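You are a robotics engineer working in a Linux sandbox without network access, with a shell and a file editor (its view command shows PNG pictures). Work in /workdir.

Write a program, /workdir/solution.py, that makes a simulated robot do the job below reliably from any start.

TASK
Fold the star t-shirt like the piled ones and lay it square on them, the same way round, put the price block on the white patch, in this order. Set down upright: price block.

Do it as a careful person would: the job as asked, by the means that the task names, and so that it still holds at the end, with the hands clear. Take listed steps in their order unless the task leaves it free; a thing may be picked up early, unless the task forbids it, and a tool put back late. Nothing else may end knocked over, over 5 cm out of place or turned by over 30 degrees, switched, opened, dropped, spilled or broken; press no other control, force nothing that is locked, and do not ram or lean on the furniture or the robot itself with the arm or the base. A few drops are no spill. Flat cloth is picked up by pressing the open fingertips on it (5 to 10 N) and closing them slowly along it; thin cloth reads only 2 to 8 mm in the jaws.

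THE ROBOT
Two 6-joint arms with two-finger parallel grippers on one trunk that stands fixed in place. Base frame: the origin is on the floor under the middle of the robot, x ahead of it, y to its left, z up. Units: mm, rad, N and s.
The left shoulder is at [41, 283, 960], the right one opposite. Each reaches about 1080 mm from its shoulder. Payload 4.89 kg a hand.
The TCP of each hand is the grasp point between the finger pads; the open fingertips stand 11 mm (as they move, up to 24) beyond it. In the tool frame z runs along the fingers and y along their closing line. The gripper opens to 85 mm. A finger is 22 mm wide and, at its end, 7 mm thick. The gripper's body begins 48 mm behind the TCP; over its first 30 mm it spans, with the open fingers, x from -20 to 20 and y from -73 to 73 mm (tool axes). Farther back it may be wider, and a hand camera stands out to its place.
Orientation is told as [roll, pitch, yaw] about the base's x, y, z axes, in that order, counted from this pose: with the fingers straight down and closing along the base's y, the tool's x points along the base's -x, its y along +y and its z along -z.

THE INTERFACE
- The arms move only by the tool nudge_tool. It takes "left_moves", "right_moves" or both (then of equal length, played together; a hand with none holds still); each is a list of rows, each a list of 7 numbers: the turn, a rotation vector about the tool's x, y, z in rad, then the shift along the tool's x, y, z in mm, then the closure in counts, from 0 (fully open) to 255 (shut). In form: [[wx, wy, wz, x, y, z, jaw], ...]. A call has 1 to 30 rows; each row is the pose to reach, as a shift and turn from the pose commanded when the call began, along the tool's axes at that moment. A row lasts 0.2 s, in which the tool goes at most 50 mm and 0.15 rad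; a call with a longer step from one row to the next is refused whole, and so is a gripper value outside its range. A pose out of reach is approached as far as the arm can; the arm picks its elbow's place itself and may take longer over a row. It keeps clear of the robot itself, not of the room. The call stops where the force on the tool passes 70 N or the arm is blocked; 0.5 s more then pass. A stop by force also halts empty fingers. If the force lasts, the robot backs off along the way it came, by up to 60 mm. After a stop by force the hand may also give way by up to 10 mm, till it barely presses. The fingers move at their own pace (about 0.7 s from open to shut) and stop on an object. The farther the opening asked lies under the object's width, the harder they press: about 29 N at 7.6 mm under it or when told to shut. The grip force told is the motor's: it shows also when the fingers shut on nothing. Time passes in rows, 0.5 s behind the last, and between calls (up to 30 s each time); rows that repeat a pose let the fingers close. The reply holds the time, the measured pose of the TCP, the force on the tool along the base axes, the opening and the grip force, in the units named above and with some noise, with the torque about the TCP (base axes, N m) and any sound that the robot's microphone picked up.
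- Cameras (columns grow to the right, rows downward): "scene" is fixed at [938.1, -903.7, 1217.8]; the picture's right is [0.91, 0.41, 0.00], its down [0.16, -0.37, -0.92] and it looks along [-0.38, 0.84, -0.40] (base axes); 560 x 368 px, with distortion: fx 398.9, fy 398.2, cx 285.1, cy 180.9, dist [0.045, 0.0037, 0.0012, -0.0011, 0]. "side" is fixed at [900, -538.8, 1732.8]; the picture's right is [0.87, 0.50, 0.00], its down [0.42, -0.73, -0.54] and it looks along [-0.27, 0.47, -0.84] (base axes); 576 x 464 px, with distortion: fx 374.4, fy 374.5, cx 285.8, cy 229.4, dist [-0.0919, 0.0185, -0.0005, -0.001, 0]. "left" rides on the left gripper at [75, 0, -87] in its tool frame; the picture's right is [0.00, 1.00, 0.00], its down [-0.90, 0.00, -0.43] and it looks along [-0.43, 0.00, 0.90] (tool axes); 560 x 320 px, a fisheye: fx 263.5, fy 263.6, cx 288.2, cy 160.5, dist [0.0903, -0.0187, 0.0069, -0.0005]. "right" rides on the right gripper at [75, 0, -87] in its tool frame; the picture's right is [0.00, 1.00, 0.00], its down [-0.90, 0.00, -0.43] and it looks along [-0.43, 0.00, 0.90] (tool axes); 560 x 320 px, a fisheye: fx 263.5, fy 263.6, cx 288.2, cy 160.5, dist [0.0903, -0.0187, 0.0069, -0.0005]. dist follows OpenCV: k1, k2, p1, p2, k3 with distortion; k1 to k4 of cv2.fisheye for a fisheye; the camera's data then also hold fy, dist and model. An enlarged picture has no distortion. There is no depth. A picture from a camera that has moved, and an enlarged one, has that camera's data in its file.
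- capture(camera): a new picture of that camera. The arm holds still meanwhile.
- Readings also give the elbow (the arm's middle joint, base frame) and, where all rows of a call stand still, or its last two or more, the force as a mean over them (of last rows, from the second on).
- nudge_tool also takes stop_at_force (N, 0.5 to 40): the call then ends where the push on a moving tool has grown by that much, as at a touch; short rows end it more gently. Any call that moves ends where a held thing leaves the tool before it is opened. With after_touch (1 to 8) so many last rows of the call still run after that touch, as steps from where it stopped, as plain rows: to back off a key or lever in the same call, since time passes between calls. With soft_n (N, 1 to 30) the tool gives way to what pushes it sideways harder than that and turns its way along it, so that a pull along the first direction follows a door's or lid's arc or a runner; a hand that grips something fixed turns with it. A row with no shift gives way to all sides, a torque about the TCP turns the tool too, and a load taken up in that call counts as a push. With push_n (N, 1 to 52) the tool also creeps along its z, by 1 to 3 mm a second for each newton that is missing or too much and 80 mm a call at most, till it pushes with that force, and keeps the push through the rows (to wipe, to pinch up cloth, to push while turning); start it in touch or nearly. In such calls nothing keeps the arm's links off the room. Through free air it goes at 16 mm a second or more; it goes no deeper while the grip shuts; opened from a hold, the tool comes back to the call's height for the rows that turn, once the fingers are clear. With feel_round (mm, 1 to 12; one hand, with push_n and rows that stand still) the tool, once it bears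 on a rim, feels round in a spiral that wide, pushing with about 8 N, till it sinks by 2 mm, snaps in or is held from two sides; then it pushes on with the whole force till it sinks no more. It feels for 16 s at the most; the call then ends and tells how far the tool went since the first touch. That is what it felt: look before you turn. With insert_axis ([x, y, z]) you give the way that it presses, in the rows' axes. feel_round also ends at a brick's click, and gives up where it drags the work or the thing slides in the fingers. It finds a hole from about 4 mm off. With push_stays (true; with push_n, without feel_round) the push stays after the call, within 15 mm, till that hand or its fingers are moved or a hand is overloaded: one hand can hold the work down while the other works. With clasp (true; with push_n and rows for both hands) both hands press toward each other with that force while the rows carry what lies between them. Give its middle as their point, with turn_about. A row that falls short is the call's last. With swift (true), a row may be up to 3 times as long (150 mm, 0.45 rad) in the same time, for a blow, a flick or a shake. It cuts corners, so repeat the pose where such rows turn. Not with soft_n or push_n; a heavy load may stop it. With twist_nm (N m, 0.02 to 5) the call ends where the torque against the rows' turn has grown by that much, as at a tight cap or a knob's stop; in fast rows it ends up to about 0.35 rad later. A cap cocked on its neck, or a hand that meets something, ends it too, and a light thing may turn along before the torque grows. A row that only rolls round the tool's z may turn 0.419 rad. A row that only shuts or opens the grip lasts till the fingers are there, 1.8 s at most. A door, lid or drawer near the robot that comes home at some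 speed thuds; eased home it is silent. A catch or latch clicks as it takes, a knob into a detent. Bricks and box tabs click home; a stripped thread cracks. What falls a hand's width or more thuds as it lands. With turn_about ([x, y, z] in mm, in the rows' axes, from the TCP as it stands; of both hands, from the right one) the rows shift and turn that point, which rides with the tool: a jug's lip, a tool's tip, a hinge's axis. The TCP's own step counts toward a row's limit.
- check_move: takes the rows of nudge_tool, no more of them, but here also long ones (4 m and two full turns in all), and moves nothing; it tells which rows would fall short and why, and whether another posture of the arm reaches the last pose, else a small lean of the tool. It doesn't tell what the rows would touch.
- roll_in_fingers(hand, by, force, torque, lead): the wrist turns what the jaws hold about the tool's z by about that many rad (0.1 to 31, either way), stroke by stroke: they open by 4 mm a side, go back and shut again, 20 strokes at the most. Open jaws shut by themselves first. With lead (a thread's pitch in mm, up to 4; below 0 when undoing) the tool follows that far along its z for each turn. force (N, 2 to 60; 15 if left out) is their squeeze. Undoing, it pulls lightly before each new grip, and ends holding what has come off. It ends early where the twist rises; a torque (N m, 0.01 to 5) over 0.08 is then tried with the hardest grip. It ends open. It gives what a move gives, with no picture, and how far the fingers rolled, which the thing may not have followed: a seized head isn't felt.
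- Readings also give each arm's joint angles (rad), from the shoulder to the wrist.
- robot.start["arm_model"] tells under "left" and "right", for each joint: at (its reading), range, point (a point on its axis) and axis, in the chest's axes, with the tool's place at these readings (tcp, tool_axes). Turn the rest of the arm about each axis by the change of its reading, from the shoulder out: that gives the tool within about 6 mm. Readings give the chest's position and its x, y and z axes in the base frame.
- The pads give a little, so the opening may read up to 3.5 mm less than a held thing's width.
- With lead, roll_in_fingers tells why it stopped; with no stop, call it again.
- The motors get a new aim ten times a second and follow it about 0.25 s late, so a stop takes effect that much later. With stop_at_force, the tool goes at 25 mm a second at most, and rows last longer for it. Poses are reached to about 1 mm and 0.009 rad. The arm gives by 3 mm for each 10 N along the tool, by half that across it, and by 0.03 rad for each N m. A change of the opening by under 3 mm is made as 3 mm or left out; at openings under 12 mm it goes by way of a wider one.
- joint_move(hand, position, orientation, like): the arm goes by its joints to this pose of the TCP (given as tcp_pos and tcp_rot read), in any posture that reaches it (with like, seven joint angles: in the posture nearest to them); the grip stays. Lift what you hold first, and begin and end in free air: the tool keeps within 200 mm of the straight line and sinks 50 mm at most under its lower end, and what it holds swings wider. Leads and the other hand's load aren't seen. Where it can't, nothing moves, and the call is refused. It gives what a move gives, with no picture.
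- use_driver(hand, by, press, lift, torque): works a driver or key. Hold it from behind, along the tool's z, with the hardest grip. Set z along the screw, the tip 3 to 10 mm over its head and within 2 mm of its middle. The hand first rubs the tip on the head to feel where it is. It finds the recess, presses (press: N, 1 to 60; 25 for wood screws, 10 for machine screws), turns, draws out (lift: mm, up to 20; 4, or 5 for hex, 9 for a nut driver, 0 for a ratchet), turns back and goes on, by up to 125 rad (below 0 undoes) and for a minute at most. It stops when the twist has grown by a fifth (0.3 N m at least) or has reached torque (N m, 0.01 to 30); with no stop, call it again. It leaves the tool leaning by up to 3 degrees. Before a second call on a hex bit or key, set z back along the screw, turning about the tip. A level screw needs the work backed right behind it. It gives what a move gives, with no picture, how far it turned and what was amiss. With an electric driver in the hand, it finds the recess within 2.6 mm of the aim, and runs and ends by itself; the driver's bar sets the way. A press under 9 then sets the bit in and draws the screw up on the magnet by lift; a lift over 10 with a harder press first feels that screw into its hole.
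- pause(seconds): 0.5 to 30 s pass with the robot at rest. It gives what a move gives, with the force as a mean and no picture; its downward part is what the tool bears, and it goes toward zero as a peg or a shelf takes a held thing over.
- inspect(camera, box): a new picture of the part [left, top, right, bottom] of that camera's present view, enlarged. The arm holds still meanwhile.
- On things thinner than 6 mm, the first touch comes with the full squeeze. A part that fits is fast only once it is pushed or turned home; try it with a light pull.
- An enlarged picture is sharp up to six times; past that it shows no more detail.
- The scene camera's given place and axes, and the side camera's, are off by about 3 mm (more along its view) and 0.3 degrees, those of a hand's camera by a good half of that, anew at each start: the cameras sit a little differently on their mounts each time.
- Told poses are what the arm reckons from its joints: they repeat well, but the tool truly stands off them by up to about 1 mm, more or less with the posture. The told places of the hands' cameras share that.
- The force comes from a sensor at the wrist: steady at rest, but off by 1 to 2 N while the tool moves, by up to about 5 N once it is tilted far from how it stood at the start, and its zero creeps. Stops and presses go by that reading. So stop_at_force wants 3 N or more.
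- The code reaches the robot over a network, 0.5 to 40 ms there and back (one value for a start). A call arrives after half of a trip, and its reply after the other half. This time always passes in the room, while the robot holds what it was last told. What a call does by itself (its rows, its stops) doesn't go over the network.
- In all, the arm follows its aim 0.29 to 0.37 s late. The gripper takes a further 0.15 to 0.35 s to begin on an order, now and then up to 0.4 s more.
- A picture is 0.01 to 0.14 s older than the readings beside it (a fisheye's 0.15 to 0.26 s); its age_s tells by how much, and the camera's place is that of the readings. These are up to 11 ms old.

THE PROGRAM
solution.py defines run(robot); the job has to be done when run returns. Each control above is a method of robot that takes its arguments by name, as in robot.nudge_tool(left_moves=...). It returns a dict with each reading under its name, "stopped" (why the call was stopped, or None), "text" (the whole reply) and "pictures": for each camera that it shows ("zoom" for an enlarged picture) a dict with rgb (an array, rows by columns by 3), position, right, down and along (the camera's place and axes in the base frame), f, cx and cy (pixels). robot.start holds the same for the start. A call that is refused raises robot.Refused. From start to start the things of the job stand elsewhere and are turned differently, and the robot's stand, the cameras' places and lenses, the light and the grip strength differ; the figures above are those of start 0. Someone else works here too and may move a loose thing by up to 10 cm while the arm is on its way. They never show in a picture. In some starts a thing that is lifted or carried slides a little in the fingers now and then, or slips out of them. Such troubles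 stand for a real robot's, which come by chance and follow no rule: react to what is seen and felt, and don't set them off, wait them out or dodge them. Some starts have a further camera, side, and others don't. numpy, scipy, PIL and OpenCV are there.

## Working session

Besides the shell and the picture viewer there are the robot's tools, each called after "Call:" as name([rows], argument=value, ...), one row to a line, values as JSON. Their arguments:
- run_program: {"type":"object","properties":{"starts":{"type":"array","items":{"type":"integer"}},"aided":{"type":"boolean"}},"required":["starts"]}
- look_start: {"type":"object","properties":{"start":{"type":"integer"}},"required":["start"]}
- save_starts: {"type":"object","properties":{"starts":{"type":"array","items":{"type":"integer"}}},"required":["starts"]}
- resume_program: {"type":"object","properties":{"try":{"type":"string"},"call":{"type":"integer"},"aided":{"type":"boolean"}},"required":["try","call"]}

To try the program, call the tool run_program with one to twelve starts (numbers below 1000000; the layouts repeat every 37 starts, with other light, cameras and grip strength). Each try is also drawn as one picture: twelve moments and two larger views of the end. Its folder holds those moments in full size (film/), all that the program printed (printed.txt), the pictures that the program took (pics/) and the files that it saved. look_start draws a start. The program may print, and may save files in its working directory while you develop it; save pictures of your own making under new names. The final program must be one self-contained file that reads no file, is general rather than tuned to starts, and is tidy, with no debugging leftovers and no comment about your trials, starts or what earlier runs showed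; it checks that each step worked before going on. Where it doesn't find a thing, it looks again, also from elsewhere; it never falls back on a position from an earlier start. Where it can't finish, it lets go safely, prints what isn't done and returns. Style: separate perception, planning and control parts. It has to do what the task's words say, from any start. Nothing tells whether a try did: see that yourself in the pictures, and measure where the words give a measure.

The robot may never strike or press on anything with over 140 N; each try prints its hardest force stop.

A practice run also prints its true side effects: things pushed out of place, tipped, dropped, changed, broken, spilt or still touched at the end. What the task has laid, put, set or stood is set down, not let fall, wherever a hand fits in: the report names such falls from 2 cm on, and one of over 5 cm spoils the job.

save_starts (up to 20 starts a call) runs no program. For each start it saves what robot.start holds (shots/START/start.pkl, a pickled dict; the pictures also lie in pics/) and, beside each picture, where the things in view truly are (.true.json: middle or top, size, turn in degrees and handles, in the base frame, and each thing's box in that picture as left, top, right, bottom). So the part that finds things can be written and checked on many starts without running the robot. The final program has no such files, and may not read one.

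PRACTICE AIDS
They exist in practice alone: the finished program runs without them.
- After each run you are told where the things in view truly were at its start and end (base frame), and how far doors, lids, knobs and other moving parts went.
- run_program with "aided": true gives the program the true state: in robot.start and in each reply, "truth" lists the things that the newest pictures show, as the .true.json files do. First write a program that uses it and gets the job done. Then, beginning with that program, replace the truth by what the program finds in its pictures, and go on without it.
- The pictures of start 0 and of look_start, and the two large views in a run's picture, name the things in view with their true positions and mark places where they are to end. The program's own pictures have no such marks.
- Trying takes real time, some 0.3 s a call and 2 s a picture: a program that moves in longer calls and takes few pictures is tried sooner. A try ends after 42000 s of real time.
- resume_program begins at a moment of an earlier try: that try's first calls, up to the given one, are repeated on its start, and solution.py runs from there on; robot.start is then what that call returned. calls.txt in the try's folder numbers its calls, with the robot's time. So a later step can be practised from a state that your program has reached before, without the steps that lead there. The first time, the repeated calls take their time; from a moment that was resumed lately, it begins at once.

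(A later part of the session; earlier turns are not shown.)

```bash
cd /workdir; cat dev/f1_geom.py dev/f2_see.py
```

```text
"""Folds the star t-shirt onto the pile, then sets the price block on the white patch.

The tub is slid aside to make room. The shirt is passed from hand to hand by its lowest tips till
the hands hold two opposite corners, laid down askew, taken by a shoulder and the hem corner below
it, and spread chest up. It is doubled at the waist, pinched on the line of one side fold, and laid
on the pile in a to-and-fro stroke that turns both sides under, and its folds are pressed flat.
Where an arm's reach needs it, the board with the pile is pushed along the table meanwhile.
The board and the tub go back to their places before the block is set on the patch.

Lengths are in mm and angles in rad. A bearing is an angle about the vertical, from the base's x.
"""
import cv2
import numpy as np
from scipy import ndimage, optimize
from scipy.spatial.transform import Rotation

HANDS = ("left", "right")
OTHER = {"left": "right", "right": "left"}
SIDE = {"left": 1, "right": -1}
UP = np.array([0.0, 0.0, 1.0])
FINGERS_DOWN = np.diag([-1.0, 1.0, -1.0])
JAW_WIDTH, PAD_HALF_WIDTH = 85.0, 11.0
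CAMERA_IN_TOOL, CAMERA_SLANT = np.array([75.0, 0.0, -87.0]), 0.445

# Sizes of the things, along u and v of their frames, and their heights.
BOARD_SIZE, PATCH_SIZE, BLOCK_SIZE, TUB_SIZE = np.array([[335, 240], [45, 80], [26, 52], [217, 267]])
BOARD_HEIGHT, BLOCK_HEIGHT, TUB_HEIGHT = 8.0, 30.0, 80.0
PATCH_TO_BOARD, PATCH_TO_PILE = 137.0, 170.0

# The shirt's frame lies midway between the collar's tips, with u towards the collar.
# Half of its outline runs from the middle of the neck round to the middle of the hem.
HALF_OUTLINE = [(-13, 0), (-10, 28), (0, 54), (-15, 73), (-25, 100), (-51, 155), (-68, 185), (-113, 253),
                (-198, 201), (-187, 163), (-440, 159), (-440, 0)]
NECK, CUFF, HEM = 1, 8, 11
SHIRT_LENGTH, SHIRT_HALF_WIDTH, STAR_DEPTH, STAR_RADIUS, STAR_AREA = 440.0, 160.0, 161.0, 57.0, 4000.0


class Trouble(Exception):
    """A step did not work out."""


MISHAPS = Trouble, ValueError, IndexError  # the latter two come from measuring something that is not there


# --------------------------------------------------------------------------
# Geometry
# --------------------------------------------------------------------------

def unit(v):
    return np.asarray(v, float) / (np.linalg.norm(v) + 1e-12)


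def dist(a, b):
    return float(np.linalg.norm(np.subtract(a, b)))


def turn(vector):
    """Rotation matrix of a rotation vector."""
    return cv2.Rodrigues(np.asarray(vector, float))[0]


def rotvec(matrix):
    return Rotation.from_matrix(matrix).as_rotvec()


def wrap(angle, period=2 * np.pi):
    return (angle + period / 2) % period - period / 2


def bearing(v):
    return float(np.arctan2(v[1], v[0]))


def heading(angle):
    return np.array([np.cos(angle), np.sin(angle), 0.0])


def at_height(p, z):
    return np.array([p[0], p[1], z], float)


def tool_frame(direction, tilt=0.0):
    """Fingers leaning by tilt towards the bearing direction, with the jaws closing level across it."""
    return turn(UP * direction) @ turn([0, -tilt, 0]) @ FINGERS_DOWN


def tip_reach(gap):
    """How far the fingertips stand beyond the TCP at an opening."""
    return 11.0 + 13.0 * (1 - (gap / JAW_WIDTH) ** 1.7)


class Frame:
    """A level frame: u runs along its bearing, v to the left of that, z up."""

    def __init__(self, origin, angle):
        self.origin, self.angle = np.array(origin, float), float(angle)
        self.u, self.v = heading(angle), heading(angle + np.pi / 2)

    def point(self, u, v, z=0.0):
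        return self.origin + u * self.u + v * self.v + z * UP

    def local(self, p):
        d = np.asarray(p, float) - self.origin
        return np.stack([d @ self.u, d @ self.v], -1)

    def at(self, u, v, angle=0.0):
        """The frame with its origin at (u, v) of this one, turned by angle."""
        return Frame(self.point(u, v), self.angle + angle)

    def under(self, p, angle=0.0):
        return self.at(*self.local(p), angle)

    def beyond(self, p, size):
        """How far points lie outside a rectangle of that size about the origin; below zero inside it."""
        return (np.abs(self.local(p)) - size / 2).max(-1)


class Kinematics:
    """One arm's joints, to tell beforehand whether a pose can be reached."""

    JOINTS = [0, 1, 3, 4, 5, 6]

    def __init__(self, model, chest):
        self.rest = np.array(model["at"])[self.JOINTS]
        self.limits = np.array(model["range"])[self.JOINTS] + [0.08, -0.08]
        self.limits[2, 0] = 0.25  # the elbow stays a little bent
        self.points = np.array(model["point"])[self.JOINTS] + chest
        self.axes = np.array([unit(a) for a in model["axis"]])[self.JOINTS]
        self.tcp = np.array(model["tcp"]) + chest
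        self.tool = Rotation.from_matrix(np.array(model["tool_axes"]).T).as_matrix()
        self.base = self.points[0]

    def forward(self, q):
        rot, shift, points, axes = np.eye(3), np.zeros(3), [], []
        for point, axis, angle in zip(self.points, self.axes, q - self.rest):
            points.append(rot @ point + shift)
            axes.append(rot @ axis)
            step = turn(axis * angle)
            shift = rot @ (point - step @ point) + shift
            rot = rot @ step
        return rot @ self.tcp + shift, rot @ self.tool, np.array(points), np.array(axes)

    def solve(self, p, rot):
        """Joint angles for a pose, or None."""
        q = self.rest.copy()
        for _ in range(40):
            now, now_rot, points, axes = self.forward(q)
            error = np.r_[(p - now) / 300, cv2.Rodrigues(rot @ now_rot.T)[0].ravel()]
            if np.abs(error).max() < 2e-3:
                return q
            jac = np.vstack([np.cross(axes, now - points).T / 300, axes.T])
            step = jac.T @ np.linalg.solve(jac @ jac.T + 1e-3 * np.eye(6), error)
            q = np.clip(q + step * min(1, 0.5 / np.abs(step).max()), *self.limits.T)
        return None

    def reaches(self, p, rot):
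        """Whether a pose can be reached with a little to spare."""
        return self.solve(p + 6 * heading(self.outward(p)), rot) is not None

    def outward(self, p):
        """Bearing from the arm's base to a point."""
        return bearing(p - self.base)

    def radius(self, p):
        return np.linalg.norm((p - self.base)[..., :2], axis=-1)


# --------------------------------------------------------------------------
# Perception
# --------------------------------------------------------------------------

BLUE, DEEP_BLUE = 0.15, 0.22


def project(pic, points):
    """Pixels (column, row) of points in a hand camera's picture, fisheye or enlarged."""
    d = np.asarray(points, float) - pic["position"]
    x, y, z = d @ pic["right"], d @ pic["down"], d @ pic["along"]
    if pic.get("model") == "fisheye":
        r = np.hypot(x, y) + 1e-9
        t = np.minimum(np.arctan2(r, z), 1.5)
        scale = t * np.polyval([*pic["dist"][::-1], 1], t**2) / r
    else:
        scale = 1 / np.maximum(z, 1e-3)
    pixels = np.stack([pic["cx"] + pic["f"] * x * scale, pic["cy"] + pic.get("fy", pic["f"]) * y * scale], -1)
    return np.clip(pixels, -1e4, 1e4)


def ray(pic, pixel):
    """The direction through a pixel of a fisheye picture."""
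    lens = np.array([[pic["f"], 0, pic["cx"]], [0, pic["fy"], pic["cy"]], [0, 0, 1]])
    x, y = cv2.fisheye.undistortPoints(np.array([[pixel]], float), lens, np.array(pic["dist"], float)).ravel()
    return unit(np.array([x, y, 1]) @ [pic["right"], pic["down"], pic["along"]])


def triangulate(pics, directions):
    """Where rays from the pictures' cameras meet, or None if they pass each other."""
    across = [np.eye(3) - np.outer(d, d) for d in directions]
    point = np.linalg.solve(sum(across), sum(m @ pic["position"] for m, pic in zip(across, pics)))
    miss = max(np.linalg.norm(m @ (point - pic["position"])) for m, pic in zip(across, pics))
    return point if miss < 15 else None


def blueness(rgb):
    rgb = cv2.GaussianBlur(rgb.astype(np.float32), (0, 0), 1.0)
    return (rgb[..., 2] - rgb[..., 0]) / (rgb[..., 2] + rgb[..., 0] + 20)


def largest(mask, structure=None):
    """The largest connected part of a mask."""
    labels, count = ndimage.label(mask, structure)
    return labels == np.bincount(labels.ravel())[1:].argmax() + 1 if count else mask


def resample(line, step=3.0):
    """Evenly spaced points along a line of complex points."""
    run = np.r_[0, np.cumsum(np.abs(np.diff(line)))]
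    at = np.arange(0, run[-1], step)
    return np.interp(at, run, line.real) + 1j * np.interp(at, run, line.imag)


def outline(first, last):
    """A stretch of the shirt's outline between two corners; those on its right side count below zero."""
    half = np.array([complex(*p) for p in HALF_OUTLINE])
    return resample(np.r_[half[:0:-1].conj(), half][HEM + first:HEM + last + 1])


class TopView:
    """A picture redrawn to scale at the height z of a frame; rows run along its u, columns along its v."""

    def __init__(self, pic, frame, u_range, v_range, z=0.0, step=1.5):
        self.frame, self.step = frame, step
        self.u, self.v = np.meshgrid(np.arange(*u_range, step), np.arange(*v_range, step), indexing="ij")
        self.points = frame.point(self.u[..., None], self.v[..., None])
        pixels = project(pic, self.points + z * UP).astype(np.float32)
        self.rgb = cv2.remap(pic["rgb"], pixels[..., 0], pixels[..., 1], cv2.INTER_LINEAR)
        self.seen = ((pixels >= 0) & (pixels <= np.array(pic["rgb"].shape[1::-1]) - 1)).all(-1)

    def sample(self, image, points):
        """An image's values at complex points (u + iv)."""
        cells = [(points.real - self.u[0, 0]) / self.step, (points.imag - self.v[0, 0]) / self.step]
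        return ndimage.map_coordinates(image, cells, order=1, mode="nearest")


class Silhouette:
    """The largest stretch of blue cloth in a top view, or in a part of it."""

    def __init__(self, view, within=True):
        blue = ndimage.binary_opening((blueness(view.rgb) > BLUE) & within, iterations=2)
        self.view, self.mask = view, ndimage.binary_fill_holes(largest(blue))
        self.area = self.mask.sum() * view.step**2
        inner, outer = (ndimage.distance_transform_edt(m) for m in (self.mask, ~self.mask))
        self.depth = ndimage.gaussian_filter(inner - outer, 0.8) * view.step

    def middle(self):
        return self.view.points[self.mask].mean(0)

    def rim(self):
        """The boundary as complex points (u + iv), anticlockwise."""
        if self.area < 2000:
            raise Trouble("no shirt is in view")
        cells = cv2.findContours(self.mask.astype(np.uint8), cv2.RETR_EXTERNAL, cv2.CHAIN_APPROX_NONE)[0][0][:, 0]
        rim = ndimage.gaussian_filter1d((self.view.u + 1j * self.view.v)[cells[:, 1], cells[:, 0]], 1.5, mode="wrap")
        return resample(rim if np.sum((rim.conj() * np.roll(rim, -1)).imag) > 0 else rim[::-1])

    def rim_in(self, frame):
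        rim = self.rim()[:, None]
        return frame.local(self.view.frame.point(rim.real, rim.imag))

    def fit(self, shape, about):
        """The frame near the bearing about in which a stretch of outline lies best on the rim, and the share that does."""
        rim, middle = self.rim(), shape.mean()
        stretches = rim[(np.arange(len(rim))[:, None] + np.arange(len(shape))) % len(rim)]
        centres = stretches.mean(1)

        def gaps(x):
            return self.view.sample(self.depth, x[0] + 1j * x[1] + np.exp(1j * x[2]) * (shape - middle))

        guesses = np.stack([centres.real, centres.imag, np.angle(stretches @ (shape - middle).conj())])
        cost = np.minimum(np.abs(gaps(guesses[..., None])), 15).mean(1)
        swing = np.abs(wrap(self.view.frame.angle + guesses[2] - about))
        cost[swing > max(0.5, swing.min())] = np.inf
        lows = np.flatnonzero(np.isfinite(cost) & (cost == ndimage.minimum_filter1d(cost, 9, mode="wrap")))
        best = min((optimize.least_squares(gaps, guesses[:, i], loss="cauchy", f_scale=2.5, x_scale=[1, 1, 0.01])
                    for i in lows[np.argsort(cost[lows])[:5]]), key=lambda fit: fit.cost)
        u, v, angle = best.x
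        origin = u + 1j * v - np.exp(1j * angle) * middle
        return self.view.frame.at(origin.real, origin.imag, angle), np.mean(np.abs(best.fun) < 5)


def find_star(view, about):
    """The shirt's frame as told by the star on its chest, near the bearing about, or None."""
    tint, cells = blueness(view.rgb), view.u + 1j * view.v
    printed = np.clip((DEEP_BLUE - tint) / 0.14, 0, 1)
    on_cloth = ndimage.uniform_filter(printed, int(130 / view.step)) < 0.55
    core = np.where(on_cloth, ndimage.gaussian_filter(tint, 6 / view.step), 1)
    yellow = np.clip(core.min() + 0.2 - tint, 0, None) * (np.abs(cells - cells.flat[core.argmin()]) < 25)
    if core.min() > 0 or not yellow.any():
        return None
    middle = np.average(cells, weights=yellow)
    weight = printed * (np.abs(cells - middle) < STAR_RADIUS - 9)
    five_points = np.sum(weight * (cells - middle)**5) / np.sum(weight * np.abs(cells - middle)**5)
    if abs(five_points) < 0.45:
        return None
    angle = about + wrap(view.frame.angle + np.angle(five_points) / 5 - about, 0.4 * np.pi)
    return view.frame.at(middle.real, middle.imag, angle - view.frame.angle).at(STAR_DEPTH, 0)


def star_share(silhouette):
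    """How much of the star shows on the cloth. Where it reaches the rim, it is a bay in the silhouette."""
    view = silhouette.view
    printed = (blueness(view.rgb) < 0.1) * view.step**2 / STAR_AREA
    bridged = ndimage.distance_transform_edt(ndimage.binary_fill_holes(silhouette.depth > -14)) * view.step - 14
    with_bays = printed[bridged > 10].sum()
    return with_bays if with_bays > 0.4 else printed[silhouette.depth > 10].sum()


def taper(silhouette, frame):
    """The logarithm of how much more cloth lies at the silhouette's left end than at its right end."""
    v = frame.local(silhouette.view.points[silhouette.mask])[:, 1]
    return np.log(np.sum(v > v.max() - 100) / np.sum(v < v.min() + 100))


def lowest_tip(pics, top, floor, slant, step=4.0):
    """The lowest tip of the shirt that hangs from top, carved from level pictures, or None.

    A tip counts as lower by slant for each mm that it is nearer to the last camera."""
    across = np.arange(-180, 181, step)
    heights = np.arange(floor, top[2] - 120, step)
    grid = np.stack(np.meshgrid(top[0] + across, top[1] + across, heights, indexing="ij"), -1)
    cells = np.arange(grid.size // 3)
    for pic in pics:
        blue = blueness(pic["rgb"]) > DEEP_BLUE
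        openings = cv2.GaussianBlur(pic["rgb"], (0, 0), 1.0).max(-1) < 35
        cloth = ndimage.binary_dilation(blue, iterations=30, mask=blue | openings)
        swaying = ndimage.maximum_filter1d(cloth, 9, axis=1)
        pixels = project(pic, grid.reshape(-1, 3)[cells])
        cells = cells[ndimage.map_coordinates(swaying, pixels.T[::-1], order=0)]
    solid = np.zeros(grid.shape[:3], bool)
    solid.flat[cells] = True
    body = largest(solid, np.ones((3, 3, 3)))
    if body.sum() * step**3 < 2e4:
        return None
    points = grid[body]
    score = points[:, 2] + slant * points @ heading(bearing(top - pics[-1]["position"]))
    near = np.linalg.norm(points - points[score.argmin()], axis=1) < 50
    tip = np.average(points[near], 0, np.exp((score.min() - score[near]) / 2))
    return at_height(tip, points[np.linalg.norm(points - tip, axis=1) < 14, 2].min())


def against_ring(depth):
    inside, ring = depth > 0, (depth <= 0) & (depth > -9)
    return inside / inside.sum() - ring / ring.sum()


def along_outline(depth):
    line = np.exp(-(depth / 2.5)**2)
    return line / line.sum()


def find_rectangle(view, size, layers, least, rounding=0.0, within=True, swing=np.pi / 2):
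    """The frame of the rectangle, turned by swing at most, that fits a top view best; None if it scores under least.

    A layer is an image with a function that weighs its cells by their depth in the rectangle."""
    reach = int((np.hypot(*size) / 2 + 10) / view.step)
    span = np.arange(-reach, reach + 1) * view.step

    def scores(angle):
        cells = (span[:, None] + 1j * span) * np.exp(-1j * angle)
        a, b = np.abs(cells.real) - size[0] / 2 + rounding, np.abs(cells.imag) - size[1] / 2 + rounding
        depth = rounding - np.hypot(np.maximum(a, 0), np.maximum(b, 0)) - np.minimum(np.maximum(a, b), 0)
        total = sum(cv2.filter2D(image.astype(np.float32), -1, weigh(depth), borderType=cv2.BORDER_REPLICATE)
                    for image, weigh in layers)
        return total * (view.seen & within)

    angle = 0.0
    for turns in np.linspace(-swing, swing, 41), np.linspace(-0.06, 0.06, 9):
        angle = max(angle + turns, key=lambda a: scores(a).max())
    score = scores(angle)
    best = score.argmax()
    return view.frame.at(view.u.flat[best], view.v.flat[best], angle) if score.max() > least else None


def find_patch(view):
    """The white patch's frame, or None."""
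    white = np.log(view.rgb.min(-1) + 20.0) - np.abs(blueness(view.rgb))
    white[~view.seen] = np.median(white)
    return find_rectangle(view, PATCH_SIZE, [(white, against_ring)], 0.5)


def find_tub(view):
    """The frame of the tub, which is paler than the wood and whose rim shows as a thin white line, or None."""
    white, tint = np.log(view.rgb.min(-1) + 20.0), blueness(view.rgb)
    thin = np.minimum((white - ndimage.grey_opening(white, int(11 / view.step) | 1)) / 0.1, 1)
    pale = np.clip((tint - np.percentile(tint[view.seen], 25)) / 0.06, 0, 1)
    seen = ndimage.binary_erosion(view.seen, iterations=4)
    return find_rectangle(view, TUB_SIZE, [(thin * seen, along_outline), (pale * seen, against_ring)], 0.6, 18, swing=1.0)


def find_block(view):
    """The frame of the price block, whose top is redder than what is around it and sharply edged, or None."""
    light = np.log(cv2.GaussianBlur(view.rgb.astype(np.float32), (0, 0), 1.0 / view.step) + 10)
    warmth = light[..., 0] - light[..., 2]
    wood = np.median(warmth[warmth >= min(0.1, warmth.max())])
    on_board = ndimage.binary_fill_holes((warmth < 0.5 * wood) & view.seen)
    lit = light[..., 0] > ndimage.maximum_filter(light[..., 0], int(30 / view.step)) - 0.7
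    redder = np.clip((warmth - wood * np.where(on_board, 0.2, 1)) / 0.12, 0, 1) * lit
    slope = np.linalg.norm(np.gradient(light, view.step, axis=(0, 1)), axis=0).max(-1)
    free = view.seen & ~ndimage.binary_fill_holes(blueness(view.rgb) > BLUE)
    layers = [(redder, against_ring), (np.minimum(slope / 0.03, 1), along_outline)]
    return find_rectangle(view, BLOCK_SIZE, layers, 1.3, 2, ndimage.binary_erosion(free, iterations=int(20 / view.step)))


def find_edge(view):
    """The frame whose v axis is the last long straight edge as u grows, where the table begins, or None."""
    change = ndimage.gaussian_filter(np.log(view.rgb + 10.0), (3 / view.step, 6 / view.step, 0), order=(1, 0, 0))
    inside = ndimage.binary_erosion(view.seen, iterations=8, border_value=1)
    sharpness = np.linalg.norm(change, axis=-1) / view.step * inside
    middle, slopes = view.v[0].mean(), np.arange(-0.2, 0.2, 0.005)
    scores = np.array([np.percentile(view.sample(sharpness, view.u + slope * (view.v - middle) + 1j * view.v), 30, 1)
                       for slope in slopes])
    best = scores.max(0)
    peaks = np.flatnonzero((best == ndimage.maximum_filter1d(best, 21)) & (best > max(0.02, 0.5 * best.max())))
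    if not peaks.size:
        return None
    return view.frame.at(view.u[peaks[-1], 0], middle, -np.arctan(slopes[scores[:, peaks[-1]].argmax()]))


def find_board(pics):
    """From two high pictures: the frame that points from the white patch to the star on the pile, and how
    much higher that star lies. None if they don't show both."""
    directions = []
    for pic in pics:
        blue = blueness(pic["rgb"]) > BLUE
        print_on_cloth = largest(ndimage.binary_fill_holes(blue) & ~blue)
        if print_on_cloth.sum() < 50:
            return None
        directions.append(ray(pic, ndimage.center_of_mass(print_on_cloth)[::-1]))
    star = triangulate(pics, directions)
    if star is None:
        return None
    patches = [find_patch(TopView(pic, Frame(star - 40 * UP, 0), (-190, 190), (-190, 190), step=2.0)) for pic in pics]
    if None in patches:
        return None
    patch = triangulate(pics, [unit(p.origin - pic["position"]) for p, pic in zip(patches, pics)])
    if patch is None or not 10 < star[2] - patch[2] < 70 or not 80 < dist(star, patch) < 170:
        return None
    return Frame(patch, bearing(star - patch)), star[2] - patch[2]


def find_pile(view):
    """The pile's frame and size, and the frame of its top shirt, or None."""
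    shirt = find_star(view, view.frame.angle)
    if shirt is None:
        return None
    rim = Silhouette(view).rim_in(shirt)
    return shirt.at(*(rim.max(0) + rim.min(0)) / 2), np.ptp(rim, axis=0), shirt


def find_doubled(rim):
    """From the doubled shirt's rim in its own frame: u of the waist fold and of the open end, both on its right side.

    None if it is not evenly doubled."""
    edge = rim[(rim[:, 0] < -185) & (np.abs(rim[:, 1]) < 110)]
    if len(edge) < 50 or rim[np.abs(rim[:, 1]) < 100, 0].max() > 10:
        return None
    slope, waist = np.polyfit(edge[:, 1], edge[:, 0], 1)
    if abs(slope) > 0.15 or abs(waist + SHIRT_LENGTH / 2) > 25:
        return None
    return waist + slope * SIDE_FOLD, rim[np.abs(rim[:, 1] + 112) < 11, 0].max(initial=-SHIRT_LENGTH)


def misfit(view, site):
    """By how much the top shirt is larger than the pile, sticks out past it or its own collar, or lies off the one below."""
    shirt = find_star(view, site.pile.angle)
    if shirt is None:
        return np.inf
    silhouette = Silhouette(view)
    rim = silhouette.rim_in(site.pile)
    oversize, overhang = np.ptp(rim, axis=0) - site.pile_size, np.abs(rim) - site.pile_size / 2
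    offsets = [site.pile_shirt.local(shirt.point(u, 0)) - [u, 0] for u in (0, -site.pile_size[0])]
    past_collar = silhouette.rim_in(shirt)[:, 0].max() - HALF_OUTLINE[0][0]
    return max(oversize.max(), overhang.max(), past_collar, np.abs(offsets).max())
```

```bash
cd /workdir; cat dev/f3_plan.py
```

```text
# --------------------------------------------------------------------------
# Planning. A waypoint is (TCP, orientation, opening); what it leaves out or gives as None is kept.
# A grip is (fingertips, orientation), and an arm leans outwards from it as far as its reach needs.
# --------------------------------------------------------------------------

HANG_HEIGHT = 620.0
SIDE_FOLD = -88.0
FULL_REACH = 1078.0
BESIDE_PATCH = -78.0  # where the block rides on the board
SIDE_LEANS = [{"left": left, "right": right} for left, right in ((0, 0), (0.3, 0.2), (0.55, 0.35), (0.8, 0.5))]

# Where the hands take the two ends of the pinched side fold over the pile, as (v, z): out to the left
# while the loose side settles, then back to the right.
STROKE = {"left": [(-22, 328), (148, 161), (61, 97), (-10, 50), (-77, 24)],
          "right": [(-66, 328), (104, 161), (53, 97), (-14, 50), (-65, 24)]}
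FOLD_SPOTS = [(50, -60), (-20, -60), (-88, -60), (-92, 0), (-88, 60), (-40, 60), (10, 60), (60, 60)]


class Site:
    """What stands where, as last seen."""

    def __init__(self):
        self.table = None  # on the near edge, with u onto the table; the free room begins a half board to its left
        self.table_end = None  # v of the table's left end
        self.patch = self.board_home = self.board_aside = self.tub = self.tub_home = None
        self.pile = self.pile_size = self.pile_shirt = None  # at the height of the pile's top

    def tub_aside(self, shift):
        """Where the tub is out of the way and still stands safely; farther back if the board is to come far towards it."""
        u = np.clip(self.table.local(self.tub_home.origin)[0], 250 if shift > 100 else 190, 260)
        return self.table.at(u, self.table_end - 72)

    def board(self):
        """The frame on the table under the middle of the board that carries the pile and the patch."""
        return self.table.under(self.patch.point(PATCH_TO_BOARD, 0), self.patch.angle - self.table.angle)

    def board_to(self, goal):
        """How far the board has to go to the left to stand abreast of a frame."""
        return (goal.origin - self.board().origin) @ self.table.v

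    def on_support(self, block):
        """The block's frame at the height of what it stands on."""
        support = self.patch if self.board().beyond(block.origin, BOARD_SIZE) < 0 else self.table
        return support.under(block.origin, block.angle - support.angle)


def stands_within(block, spot):
    """Whether the block stands wholly on a spot of the patch's size."""
    corners = [block.point(a * BLOCK_SIZE[0] / 2, b * BLOCK_SIZE[1] / 2) for a in (-1, 1) for b in (-1, 1)]
    return spot.beyond(corners, PATCH_SIZE).max() < 1


def lean(arm, tip, rot, least=0.0, gap=0.0):
    """The waypoint for a grip."""
    axis = np.cross(heading(arm.outward(tip)), UP)
    for tilt in np.arange(least, 1.45, 0.05):
        leaning = turn(axis * tilt) @ rot
        if arm.reaches(tip - leaning[:, 2] * tip_reach(gap), leaning):
            return tip - leaning[:, 2] * tip_reach(gap), leaning, gap
    raise Trouble("a place is out of reach")


def least_tilt(arm, tip, direction, start=0.0):
    """The least tilt along a bearing, from start on, at which the fingers reach a point from above; or None."""
    outwards = np.sign(np.cos(arm.outward(tip) - direction))
    for tilt in start + outwards * np.arange(0, 1.0, 0.05):
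        rot = tool_frame(direction, tilt)
        if all(arm.reaches(tip + UP * z - rot[:, 2] * 22, rot) for z in (0, 60)):
            return tilt
    return None


def view_from_above(arm, points, direction, steepest=1.5):
    """The waypoint from which the hand's camera sees the points, as steeply as the reach allows."""
    ahead, aside = heading(direction), heading(direction + np.pi / 2)
    for slope in np.arange(steepest, 0.5, -0.08):
        for distance in range(300, 700, 20):
            camera = points.mean(0) - distance * (ahead * np.cos(slope) - UP * np.sin(slope))
            angles = np.arctan2((points - camera) @ ahead, camera[2] - points[:, 2])
            if np.ptp(angles) < 0.68 and np.abs((points - camera) @ aside).max() < distance:
                break
        rot = tool_frame(direction, angles.max() - 0.1 - CAMERA_SLANT)
        if arm.reaches(camera - rot @ CAMERA_IN_TOOL + 8 * UP, rot):
            return camera - rot @ CAMERA_IN_TOOL, rot, JAW_WIDTH
    raise Trouble("a view is out of reach")


def view_from_beside(point, direction):
    """The waypoint from which the hand's camera looks level at a point."""
    rot = tool_frame(direction, np.pi / 2 - CAMERA_SLANT)
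    return point - 300 * heading(direction) - rot @ CAMERA_IN_TOOL, rot, JAW_WIDTH


def parking(arms, table, hand):
    tip = table.point(0, 640 if hand == "left" else -20, 230)
    return lean(arms[hand], tip, tool_frame(table.angle), gap=JAW_WIDTH)


def hanging_place(arms, table):
    """The frame on the table over which both arms can best get at a hanging shirt."""
    def cost(place):
        radii = [arm.radius(place.origin) for arm in arms.values()]
        return dist(place.origin, table.point(170, 300)) + 5 * (max(690 - min(radii), 0) + max(max(radii) - 950, 0))

    return min((table.at(u, v) for u in range(130, 420, 10) for v in range(0, 400, 10)), key=cost)


def abreast(frame, u, z, width, rots=None):
    """Grips on both sides of a frame's u axis."""
    return {h: (frame.point(u, SIDE[h] * width / 2, z), rots[h] if rots else tool_frame(frame.angle)) for h in HANDS}


def way_through(arms, steps):
    """Both hands' waypoints for steps of (grips, least lean)."""
    return {h: [lean(arms[h], *grips[h], least) for grips, least in steps] for h in HANDS}


def in_reach(arms, grips):
    if any(arms[h].radius(tip) > 1065 for h, (tip, _) in grips.items()):
        return False
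    try:
        return bool(way_through(arms, [(grips, 0.6)]))
    except Trouble:
        return False


def ways_apart(arms, table, choices):
    """Ways for hands that work close together, for choices of (steps of grips, how far each hand leans to its side)."""
    for steps, leans in choices:
        if any(arms[h].radius(grips[h][0]) > FULL_REACH for grips in steps for h in HANDS):
            continue
        rolls = {h: turn(table.u * -SIDE[h] * leans[h]) for h in HANDS}
        try:
            yield {h: [lean(arms[h], grips[h][0], rolls[h] @ grips[h][1]) for grips in steps] for h in HANDS}
        except Trouble:
            continue


def askew_lay(arms, table, place, width):
    """Two ways that draw the shirt, held by opposite corners, over the table's edge and onto the table.

    The line of the hands is turned so that the left arm does not end over the shoulder, which the right one takes next."""
    wanted = np.clip((500 - table.local(arms["left"].base)[1]) / 400, 0, 0.3)
    options = [(u, angle) for u in range(310, 200, -10) for angle in np.arange(wanted, -0.4, -0.05)]
    for u, angle in sorted(options, key=lambda o: -o[0] - 100 * o[1]):
        frame = table.at(u, 375 + 70 * max(angle, 0), angle)
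        if in_reach(arms, abreast(frame, 0, 25, width)):
            level = abreast(table.at(table.local(place.origin)[0], 355), 0, 390, width - 50)
            return (way_through(arms, [(level, 0.8), (abreast(frame, -335, 355, width - 30), 0.4)]),
                    way_through(arms, [(abreast(frame, along, z, width), least)
                                       for along, z, least in ((-325, 290, 0.3), (-85, 70, 0.2), (0, 25, 0.2))]))
    raise Trouble("the table is out of reach")


def turned_over(arm, tip, direction, tilt):
    """The waypoint for shut fingers that lean back from a bearing, camera up, turned further if the reach needs it."""
    for more in np.arange(0, 0.85, 0.1):
        rot = tool_frame(direction + more, -tilt)
        if arm.reaches(tip - rot[:, 2] * tip_reach(0), rot):
            return tip - rot[:, 2] * tip_reach(0), rot, 0.0
    raise Trouble("a place is out of reach")


def flat_lay(arms, table, grips, chest_up, covered):
    """Two ways that lift the shirt by its near side and draw it out flat.

    It is drawn towards the table's edge if it lay chest up, and else away from it, which turns it over.
    If its free hem corner covered it, the held one is twisted, and the left hand turns over to undo that."""
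    rots = {"left": tool_frame(table.angle), "right": tool_frame(table.angle + np.pi / 2)}
    lane, width, held = table.at(0, 395), 368, dist(grips["left"][0], grips["right"][0]) - 4
    far = next((u for u in range(380, 200, -10) if in_reach(arms, abreast(lane, u + 30 * covered, 380, width + 12, rots))), 200)
    raised = {h: (at_height(tip, table.origin[2] + 150), rot) for h, (tip, rot) in grips.items()}
    if chest_up:
        start, draw = far, ((far, 370, 0.6), (100, 70, 0.4), (20, 22, 0.2))
    else:
        end = min(far - 50, 310)
        start, draw = -40, ((-40, 290, 0.4), (end - 80, 70, 0.2), (end, 22, 0.1))
    over = 100 if covered else far - 60
    lift = way_through(arms, [(raised, 0.2), (abreast(lane, over, 400, held, rots), 0.5),
                              (abreast(lane, start, 400, width, rots), 0.6)])
    lay = way_through(arms, [(abreast(lane, u, z, width, rots), least) for u, z, least in draw])
    if covered:
        def corner(u, z, span, tilt):
            return turned_over(arms["left"], lane.point(u + 30, span / 2 - 16, z), table.angle + 2.0, tilt)

        lift["left"][1:] = corner(over, 400, held, 1.15), corner(start, 400, width, 1.15)
        lay["left"] = [corner(u, z, width, tilt) for (u, z, _), tilt in zip(draw, (1.15, 0.95, 0.55))]
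    return lift, lay


class Pinch:
    """Fingers that close on cloth at a point, from an opening span, across the bearing direction.

    The finger to the right of that bearing runs lower by drop. The hand tilts along the bearing by tilt at
    least, and further the way of the sign of apart where the other hand is in its way."""

    def __init__(self, point, direction, span, drop=0.0, tilt=0.0, apart=0):
        self.point, self.direction, self.span, self.drop = point, direction, span, drop
        self.least, self.tilt, self.apart = tilt, tilt, apart

    def settle(self, arm, more=0.0):
        """Chooses the tilt; returns whether the point can be reached."""
        self.tilt = least_tilt(arm, self.point, self.direction, self.least + more * self.apart)
        return self.tilt is not None

    def waypoint(self, lift=0.0, share=1.0):
        gap = self.span * share
        rot = turn(heading(self.direction) * self.drop / (max(gap, 14) + 7)) @ tool_frame(self.direction, self.tilt)
        lift += 0.8 * PAD_HALF_WIDTH * abs(rot[2, 0])
        return self.point + UP * lift - rot[:, 2] * tip_reach(gap), rot, gap


def waist_pinches(table, shirt, rim):
    """Where to take the spread shirt at both ends of the line that halves it."""
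    waist = -221
    across = rim[np.abs(rim[:, 0] - waist) < 10, 1]
    hem = rim[np.abs(rim[:, 1]) < 60, 0].min()
    if abs(hem + SHIRT_LENGTH) > 45 or across.max() < SHIRT_HALF_WIDTH - 30 or across.min() > SIDE_FOLD - 10:
        raise Trouble("the shirt does not lie flat")
    near = max(across.min(), -SHIRT_HALF_WIDTH) + 16
    near += max(16 - table.local(shirt.point(waist, near))[0], 0)
    far = min(across.max(), SHIRT_HALF_WIDTH) - 17
    direction = shirt.angle + np.pi / 2
    return {"left": Pinch(shirt.point(waist, far, 3), direction, 32),
            "right": Pinch(shirt.point(waist, near, 3), direction, 32, apart=1)}


def side_pinches(shirt, waist, shoulder=-26, tilt=0.3):
    """Where to take the doubled shirt on its right side fold: next to the waist, at u = waist, and at u = shoulder."""
    return {"left": Pinch(shirt.point(waist + 20, SIDE_FOLD, 5), shirt.angle, 34, tilt=min(tilt, 0.6), apart=1),
            "right": Pinch(shirt.point(shoulder, SIDE_FOLD, 5), shirt.angle + 0.55, 42, drop=2.5, apart=-1)}


def stroke_tilt(arm, pile):
    """The tilt that the left hand needs over the pile. It pinches with that too, since tilting later would pleat the cloth."""
    return min(least_tilt(arm, pile.point(-87, STROKE["left"][-1][0]), pile.angle, 0.3) or 0.7, 0.7)


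def half_lay(arms, site, shirt, pinches, shift):
    """Ways that lift the shirt at its waist and lay it down doubled, chest up, where it can be pinched again."""
    ends = {h: shirt.local(pinch.point) for h, pinch in pinches.items()}
    middle, width = (ends["left"] + ends["right"]) / 2, dist(ends["left"], ends["right"]) + 6
    start = shirt.at(*middle)

    def grips(frame, u, z, tilted=0.0):
        return abreast(frame, u, z, width, {h: tool_frame(frame.angle + np.pi / 2, pinches[h].tilt * tilted) for h in HANDS})

    def choices():
        options = [(v, angle, leans) for v in (440, 410, 480, 520, 560) if v >= 380 + shift
                   for angle in (0, -0.15, 0.15, 0.3, 0.45) for leans in SIDE_LEANS]
        for v, angle, leans in sorted(options, key=lambda o: abs(o[0] - 440) / 150 + 2 * abs(o[1]) + o[2]["left"]):
            fold = site.table.at(178, v, angle - np.pi / 2)
            next_pinches = side_pinches(fold.at(SHIRT_LENGTH / 2, 15), -SHIRT_LENGTH / 2)
            camera_clear = site.tub.beyond(next_pinches["left"].point - 125 * fold.u, TUB_SIZE) > 25
            if camera_clear and all(pinch.settle(arms[h]) for h, pinch in next_pinches.items()):
                goal = fold.at(0, middle[1])
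                yield [grips(start, 0, 60, 1.0), grips(start, 60, 250, 0.5), grips(goal, 280, 255),
                       grips(goal, 265, 215), grips(goal, 95, 60), grips(goal, 0, 20)], leans

    return ways_apart(arms, site.table, choices())


def pile_lay(arms, site, shirt, pinches, waist):
    """Choices of ways that lift the doubled shirt by its side fold, and of ways that take it onto the pile."""
    left, right = pinches["left"], pinches["right"]
    half = (dist(left.point, right.point) + 5) / 2
    start = shirt.under((left.point + right.point) / 2)
    goal = site.pile.at(shirt.local(start.origin)[0] - waist / 2 + 5, 0)
    twist, high = right.direction - shirt.angle, goal.origin[2] - start.origin[2] + 365
    stroke = np.array([STROKE[h] for h in HANDS], float).swapaxes(0, 1)

    def grips(frame, spots, share=0.0, back=0.0):
        """Both ends at their (v, z), with the hands that share of the way from their first tilts to their last."""
        return {"left": (frame.point(-half, *spots[0]), tool_frame(frame.angle, left.tilt * (1 - share) + back * share)),
                "right": (frame.point(half, *spots[1]),
                          tool_frame(frame.angle + twist * (1 - 0.7 * share), right.tilt * (1 - share)))}

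    def carry(back):
        first, last, swing = start.point(0, 110), goal.point(0, stroke[0, 1, 0]), wrap(goal.angle - start.angle)
        steps = [grips(start.under(first + s * (last - first), s * swing), [(0, high)] * 2, s, back) for s in np.arange(1, 7) / 6]
        return steps + [grips(goal, spots, 1.0, back) for spots in stroke]

    rise = [grips(start, [spot] * 2) for spot in ((0, 90), (70, 220), (110, high - 30))]
    choices = (stroke_tilt(arms["left"], site.pile), 0, 0.3), (0.3, 0.2, 0.3), (0.15, 0.35, 0.3), (0, 0.55, 0.4), (0, 0.8, 0.5)
    return (ways_apart(arms, site.table, ((rise, leans) for leans in SIDE_LEANS)),
            ways_apart(arms, site.table, ((carry(tilt), dict(zip(HANDS, leans))) for tilt, *leans in choices)))


def smoothing(arm, pile):
    """The way along which the half-open fingertips press down the folds of the shirt on the pile."""
    way = []
    for u, v in FOLD_SPOTS:
        spot = Pinch(pile.point(u, v, 13), pile.angle, 30)
        if spot.settle(arm):
            way += [spot.waypoint(lift) for lift in (50, 50, 10, 0, 0, 50, 50)]
    return way


def needed_room(arm, site):
    """How far to the right the board has to go for the right arm to reach the spread shirt and the pile's far end."""
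    for room in (0, 100, 150):
        collar = site.pile.point(92, STROKE["right"][1][0] - room)
        if arm.radius(site.table.point(75, 390 - room)) < 1025 and arm.radius(collar) < FULL_REACH:
            return room
    raise Trouble("the right arm does not reach enough of the table")


def needed_shift(arm, site):
    """How far to the left the board has to go, once the shirt is doubled, for the left arm to reach the stroke's end."""
    corner = site.board_aside.point(PATCH_TO_PILE - PATCH_TO_BOARD - 92, STROKE["left"][-1][0] - 5)
    if arm.radius(corner) < 1020:
        return 0
    return next((shift for shift in (60, 80, 100) if arm.radius(corner + shift * site.table.v) < 1005), 130)


def board_push(arms, board, goal):
    """The hand whose spread fingertips push the board sideways to a frame, and its waypoints before and after."""
    side = np.sign(board.local(goal.origin)[1])
    touch = -side * (BOARD_SIZE[1] / 2 + PAD_HALF_WIDTH)
    ends = board.at(5, touch - 16 * side, side * np.pi / 2), goal.at(5, touch, side * np.pi / 2)
    for hand in HANDS[::-1]:
        tilts = [least_tilt(arms[hand], end.origin, end.angle, 0.2) for end in ends]
        if None not in tilts and min(tilts) > -0.27:
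            tilt = max(tilts, key=lambda t: abs(t - 0.2))
            return hand, *(Pinch(end.origin + UP, end.angle, 76, tilt=tilt).waypoint() for end in ends)
    raise Trouble("the board is out of reach")


def hinders_push(block, board):
    """Whether the block stands where the fingers come down to push the board to the left."""
    return board.at(5, -BOARD_SIZE[1] / 2 - 40).beyond(block.origin, np.array([185, 80])) < 0


def wall_grips(arm, tubs):
    """The poses in which the fingers straddle the right wall of the tub, for its places."""
    walls = [tub.point(0, -TUB_SIZE[1] / 2, TUB_HEIGHT - 8) for tub in tubs]
    tilts = [least_tilt(arm, wall - 22 * UP, tub.angle) for wall, tub in zip(walls, tubs)]
    if None in tilts:
        raise Trouble("the tub is out of reach")
    return [(wall, tool_frame(tub.angle, max(tilts) + 0.1)) for wall, tub in zip(walls, tubs)]


def sleeve_grip(shirt):
    """The hand and the point by which a lying shirt is taken up anew: the right hand at the tip of a sleeve."""
    return "right", shirt.point(-116, 220)


def belly_grip(shirt, u=-290):
    """The same for a shirt that lies square to the table: the left hand low on its near half."""
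    return "left", shirt.point(u, -70)


def hem_side(thinning, misses):
    """The side, 1 for the left, on which the hem of a badly laid shirt is taken to lie.

    A thin right end speaks for the right, and so does each miss after taking it to be on the left."""
    return -1 if thinning + 0.3 * misses**2 > 0.5 else 1


def pick_up_pinch(arms, site, shirt, first, near):
    """The hand and the pinch that take a lying shirt well inside its silhouette, as near to a point as can be."""
    view = shirt.view
    free = ((shirt.depth > 15) & (view.u > 25) & (np.abs(site.tub.beyond(view.points, TUB_SIZE)) > 50)
            & (site.board().beyond(view.points, BOARD_SIZE) > 45))
    for hand in first, OTHER[first]:
        points = view.points[free & (arms[hand].radius(view.points) < 1030)]
        if len(points):
            point = points[np.linalg.norm(points - near, axis=1).argmin()]
            return hand, Pinch(point + 12 * UP, arms[hand].outward(point), 40)
    raise Trouble("the shirt lies where no hand can take it")


def block_grip(arm, block, near):
    """The pose in which the fingers take the block across its width, with the hand's bearing near that one."""
    direction = near + wrap(block.angle + np.pi / 2 - near, np.pi)
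    p, rot = block.point(0, 0, BLOCK_HEIGHT - 3), tool_frame(direction)
    if not arm.reaches(p, rot):
        raise Trouble("the price block is out of reach")
    return p, rot
```

```bash
cd /workdir; cat dev/f4_rig.py; python3 tmp/judge2.py 037
```

```text
# --------------------------------------------------------------------------
# Control
# --------------------------------------------------------------------------

class Rig:
    """The two arms and their cameras."""

    def __init__(self, robot):
        self.robot, self.state = robot, robot.start
        chest = np.array(robot.start["chest position"], float)
        self.arms = {h: Kinematics(robot.start["arm_model"][h], chest) for h in HANDS}
        self.aim = {h: self.measured(h) for h in HANDS}
        self.opening = {h: min(self.gap(h), JAW_WIDTH) for h in HANDS}

    def measured(self, hand):
        rot = Rotation.from_euler("xyz", self.state[hand + "_tcp_rot"]).as_matrix()
        return np.array(self.state[hand + "_tcp_pos"], float), rot @ FINGERS_DOWN

    def tip(self, hand):
        p, rot = self.aim[hand]
        return p + rot[:, 2] * tip_reach(self.opening[hand])

    def gap(self, hand):
        return self.state[hand + "_finger_gap"]

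    def holds(self, hand):
        return self.opening[hand] < 1 and self.gap(hand) > 0.8

    def _call(self, control, **arguments):
        try:
            reply = getattr(self.robot, control)(**arguments)
        except self.robot.Refused as refusal:
            raise Trouble(f"the robot refused a call: {refusal}") from refusal
        if "left_tcp_pos" in reply:
            self.state = reply
        return reply

    def _rows(self, paths):
        moves = {}
        for hand, path in paths.items():
            origin, axes = self.aim[hand]
            moves[hand + "_moves"] = [[*map(float, rotvec(axes.T @ rot)), *map(float, axes.T @ (p - origin)),
                                       int(round(255 * (1 - gap / JAW_WIDTH)))] for p, rot, gap in path]
        return moves

    def route(self, ways, speed=240.0, rest=0):
        """One pose a row through the waypoints of one or both hands, which pass them together."""
        now = {h: (*self.aim[h], self.opening[h]) for h in ways}
        paths = {h: [] for h in ways}
        for k in range(max(map(len, ways.values()))):
            ahead = {}
            for hand, way in ways.items():
                goal = (*way[min(k, len(way) - 1)], None, None)
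                ahead[hand] = tuple(old if new is None else new for old, new in zip(now[hand], goal))
            spins = {h: rotvec(now[h][1].T @ ahead[h][1]) for h in ways}
            count = int(np.ceil(max(max(dist(now[h][0], ahead[h][0]) / (0.2 * speed),
                                        np.linalg.norm(spins[h]) / 0.145, 1) for h in ways)))
            for hand in ways:
                (p, rot, gap), (q, _, new_gap) = now[hand], ahead[hand]
                for s in np.arange(1, count + 1) / count:
                    paths[hand].append((p + s * (q - p), rot @ turn(s * spins[hand]), gap + s * (new_gap - gap)))
                now[hand] = paths[hand][-1]
        return {h: path + path[-1:] * rest for h, path in paths.items()}

    def play(self, paths, **options):
        """Runs the rows. With stop_at_force, returns whether a touch ended them."""
        for first in range(0, max(map(len, paths.values())), 30):
            parts = {h: path[first:first + 30] for h, path in paths.items()}
            reply = self._call("nudge_tool", **self._rows(parts), **options)
            stopped, short = reply["stopped"], "short" in reply["text"]
            for hand, part in parts.items():
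                p, rot, gap = part[-1]
                self.aim[hand] = self.measured(hand) if stopped or short or options else (p, rot)
                self.opening[hand] = min(self.gap(hand), JAW_WIDTH) if stopped and self.gap(hand) > 30 else gap
            if stopped and "stop_at_force" in options:
                return True
            if stopped or any(dist(self.aim[h][0], part[-1][0]) > 45 for h, part in parts.items()):
                raise Trouble(f"a move ended early: {stopped or 'a pose is out of reach'}")
        return False

    def move(self, ways, speed=240.0, rest=0, **options):
        return self.play(self.route(ways, speed, rest), **options)

    def carry(self, ways, speed=200.0, rest=0):
        """A move with something in each moving hand, which has to be there still at its end."""
        self.move(ways, speed, rest)
        if not all(map(self.holds, ways)):
            raise Trouble("the load slipped out of a hand")

    def shut(self, hand):
        """Shuts the fingers and waits till they are there."""
        self.move({hand: [(None, None, 0)]}, rest=1)
        if self.gap(hand) > 3:
            self.move({hand: [(None, None, 0)]})

    def is_clear(self, ways):
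        """Whether the arms can go these ways without getting in each other's."""
        paths = self.route(ways)
        count = max(map(len, paths.values()))
        picks = np.linspace(count - 1, 0, min(count, 30)).round().astype(int)[::-1]
        rows = self._rows({h: [path[k] for k in picks] for h, path in paths.items()})
        return "short" not in self._call("check_move", **rows)["text"]

    def first_clear(self, choices):
        for ways in choices:
            if self.is_clear(ways):
                return ways
        raise Trouble("the arms find no clear way")

    def make_way(self, ways, **pace):
        """A move of empty hands, which go one after the other if they would get in each other's way."""
        if len(ways) < 2 or self.is_clear(ways):
            self.move(ways, **pace)
            return
        for hand in HANDS[::-1] if self.is_clear({"right": ways["right"]}) else HANDS:
            self.move({hand: ways[hand]}, **pace)

    def feel_height(self, hand, point):
        """The height of the surface a little below a point."""
        p, rot, gap = lean(self.arms[hand], point, tool_frame(self.arms[hand].outward(point)), gap=30.0)
        self.move({hand: [(p + 80 * UP, rot, gap), (p,)]})
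        touched = self.move({hand: [(p - 45 * UP,)]}, 15, stop_at_force=4)
        height = self.tip(hand)[2] - PAD_HALF_WIDTH * abs(rot[2, 0]) - 1
        self.move({hand: [(p + 80 * UP,)]})
        if not touched:
            raise Trouble("the table is not to be felt")
        return height

    def pinch(self, pinches):
        """Presses the open fingertips on cloth, closes them along it and eases it up. Returns whether each hand has some."""
        for more in (0, 0.25, 0.5, 0.7, 0.9):
            if not all(pinch.settle(self.arms[h], more) for h, pinch in pinches.items()):
                raise Trouble("the cloth is out of reach")
            if self.is_clear({h: [pinch.waypoint(70), pinch.waypoint()] for h, pinch in pinches.items()}):
                break
        self.move({h: [pinch.waypoint(70)] for h, pinch in pinches.items()})
        self.move({h: [pinch.waypoint(13), pinch.waypoint()] for h, pinch in pinches.items()})
        paths = {}
        for hand, pinch in pinches.items():
            closing = [pinch.waypoint(share=share) for share in (1, 1, 0.8, 0.6, 0.42, 0, 0, 0, 0)]
            paths[hand] = [(self.aim[hand][0] + p - closing[0][0], rot, gap) for p, rot, gap in closing]
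        self.play(paths, push_n=7)
        try:
            self.carry({h: [(self.aim[h][0] + 24 * UP,)] for h in pinches}, 30, rest=1)
        except Trouble:
            return False
        return True

    def let_go(self, hands, gap):
        """Opens the hands, draws them back along their fingers and raises them as far as there is room."""
        back, up = {}, {}
        for hand in hands:
            p, rot = self.aim[hand]
            back[hand] = [(p + UP * 0.5, None, gap), (p,), (p + UP * 0.5,), (p - rot[:, 2] * 35,)]
            up[hand] = [lean(self.arms[hand], p - rot[:, 2] * 11 + UP * 100, rot, gap=gap)]
        if self.is_clear({h: back[h] + up[h] for h in hands}):
            self.move({h: back[h] + up[h] for h in hands}, speed=150)
            return
        self.move(back, speed=150)
        for hand in HANDS[::-1]:
            if hand in hands and self.is_clear({hand: up[hand]}):
                self.move({hand: up[hand]}, speed=150)

    def capture(self, hand):
        return self._call("capture", camera=hand)["pictures"][hand]

    def enlarge(self, hand, points):
        """An enlarged picture of the part of the hand camera's view that holds these points."""
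        whole = self.capture(hand)
        pixels, size = project(whole, points), np.array(whole["rgb"].shape[1::-1])
        low = np.clip(pixels.min(0) - 25, 0, size - 30)
        high = np.clip(pixels.max(0) + 25, low + 30, size)
        return self._call("inspect", camera=hand, box=[int(x) for x in (*low, *high)])["pictures"]["zoom"]
202409 19 pile [216. 180.] lo [-121.  -97.] hi [110.  93.] size [231. 190.] w [181 184 186 184 180] star [-2. -1.] 2.9 print 1.02
428131 4 pile [218. 182.] lo [-110. -105.] hi [131.  99.] size [241. 204.] w [179 187 189 199 202] star [ 8. -1.] -6.0 print 0.97
198811 10 pile [219. 181.] lo [-133. -100.] hi [109.  90.] size [242. 190.] w [185 186 188 189 190] star [-5.  0.] 4.4 print 0.95
374642 17 pile [219. 181.] lo [-111. -111.] hi [117.  91.] size [228. 202.] w [185 188 193 199 202] star [ 0. -4.] 2.7 print 0.91
634255 1 pile [217. 180.] lo [-110.  -95.] hi [135. 103.] size [245. 198.] w [181 183 192 194 197] star [ 7. -2.] -1.7 print 0.98
197775 10 pile [216. 178.] lo [-107.  -96.] hi [125. 102.] size [232. 198.] w [172 177 189 195 193] star [1. 1.] -2.1 print 1.03
300121 14 pile [216. 181.] lo [-114.  -93.] hi [126.  89.] size [240. 182.] w [177 177 180 179 181] star [-5. -5.] -3.4 print 1.1
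312892 20 pile [218. 181.] lo [-114.  -93.] hi [113. 100.] size [227. 193.] w [177 187 192 187 185] star [-0. 12.] -0.2 print 1.06
730136 15 pile [217. 180.] lo [-115. -103.] hi [121.  99.] size [236. 202.] w [184 198 197 189 191] star [-4. -2.] -0.9 print 1.0
649257 18 pile [217. 187.] lo [-133. -102.] hi [117. 101.] size [250. 203.] w [190 198 187 188 192] star [ 17. -10.] -9.4 print 1.01
90343 26 pile [215. 178.] lo [-117.  -96.] hi [125.  87.] size [242. 183.] w [176 179 181 180 183] star [ 7. -7.] -4.3 print 0.98
680708 19 pile [215. 179.] lo [-110.  -93.] hi [126. 106.] size [236. 199.] w [168 184 193 197 195] star [-5.  0.] 0.2 print 0.99
```

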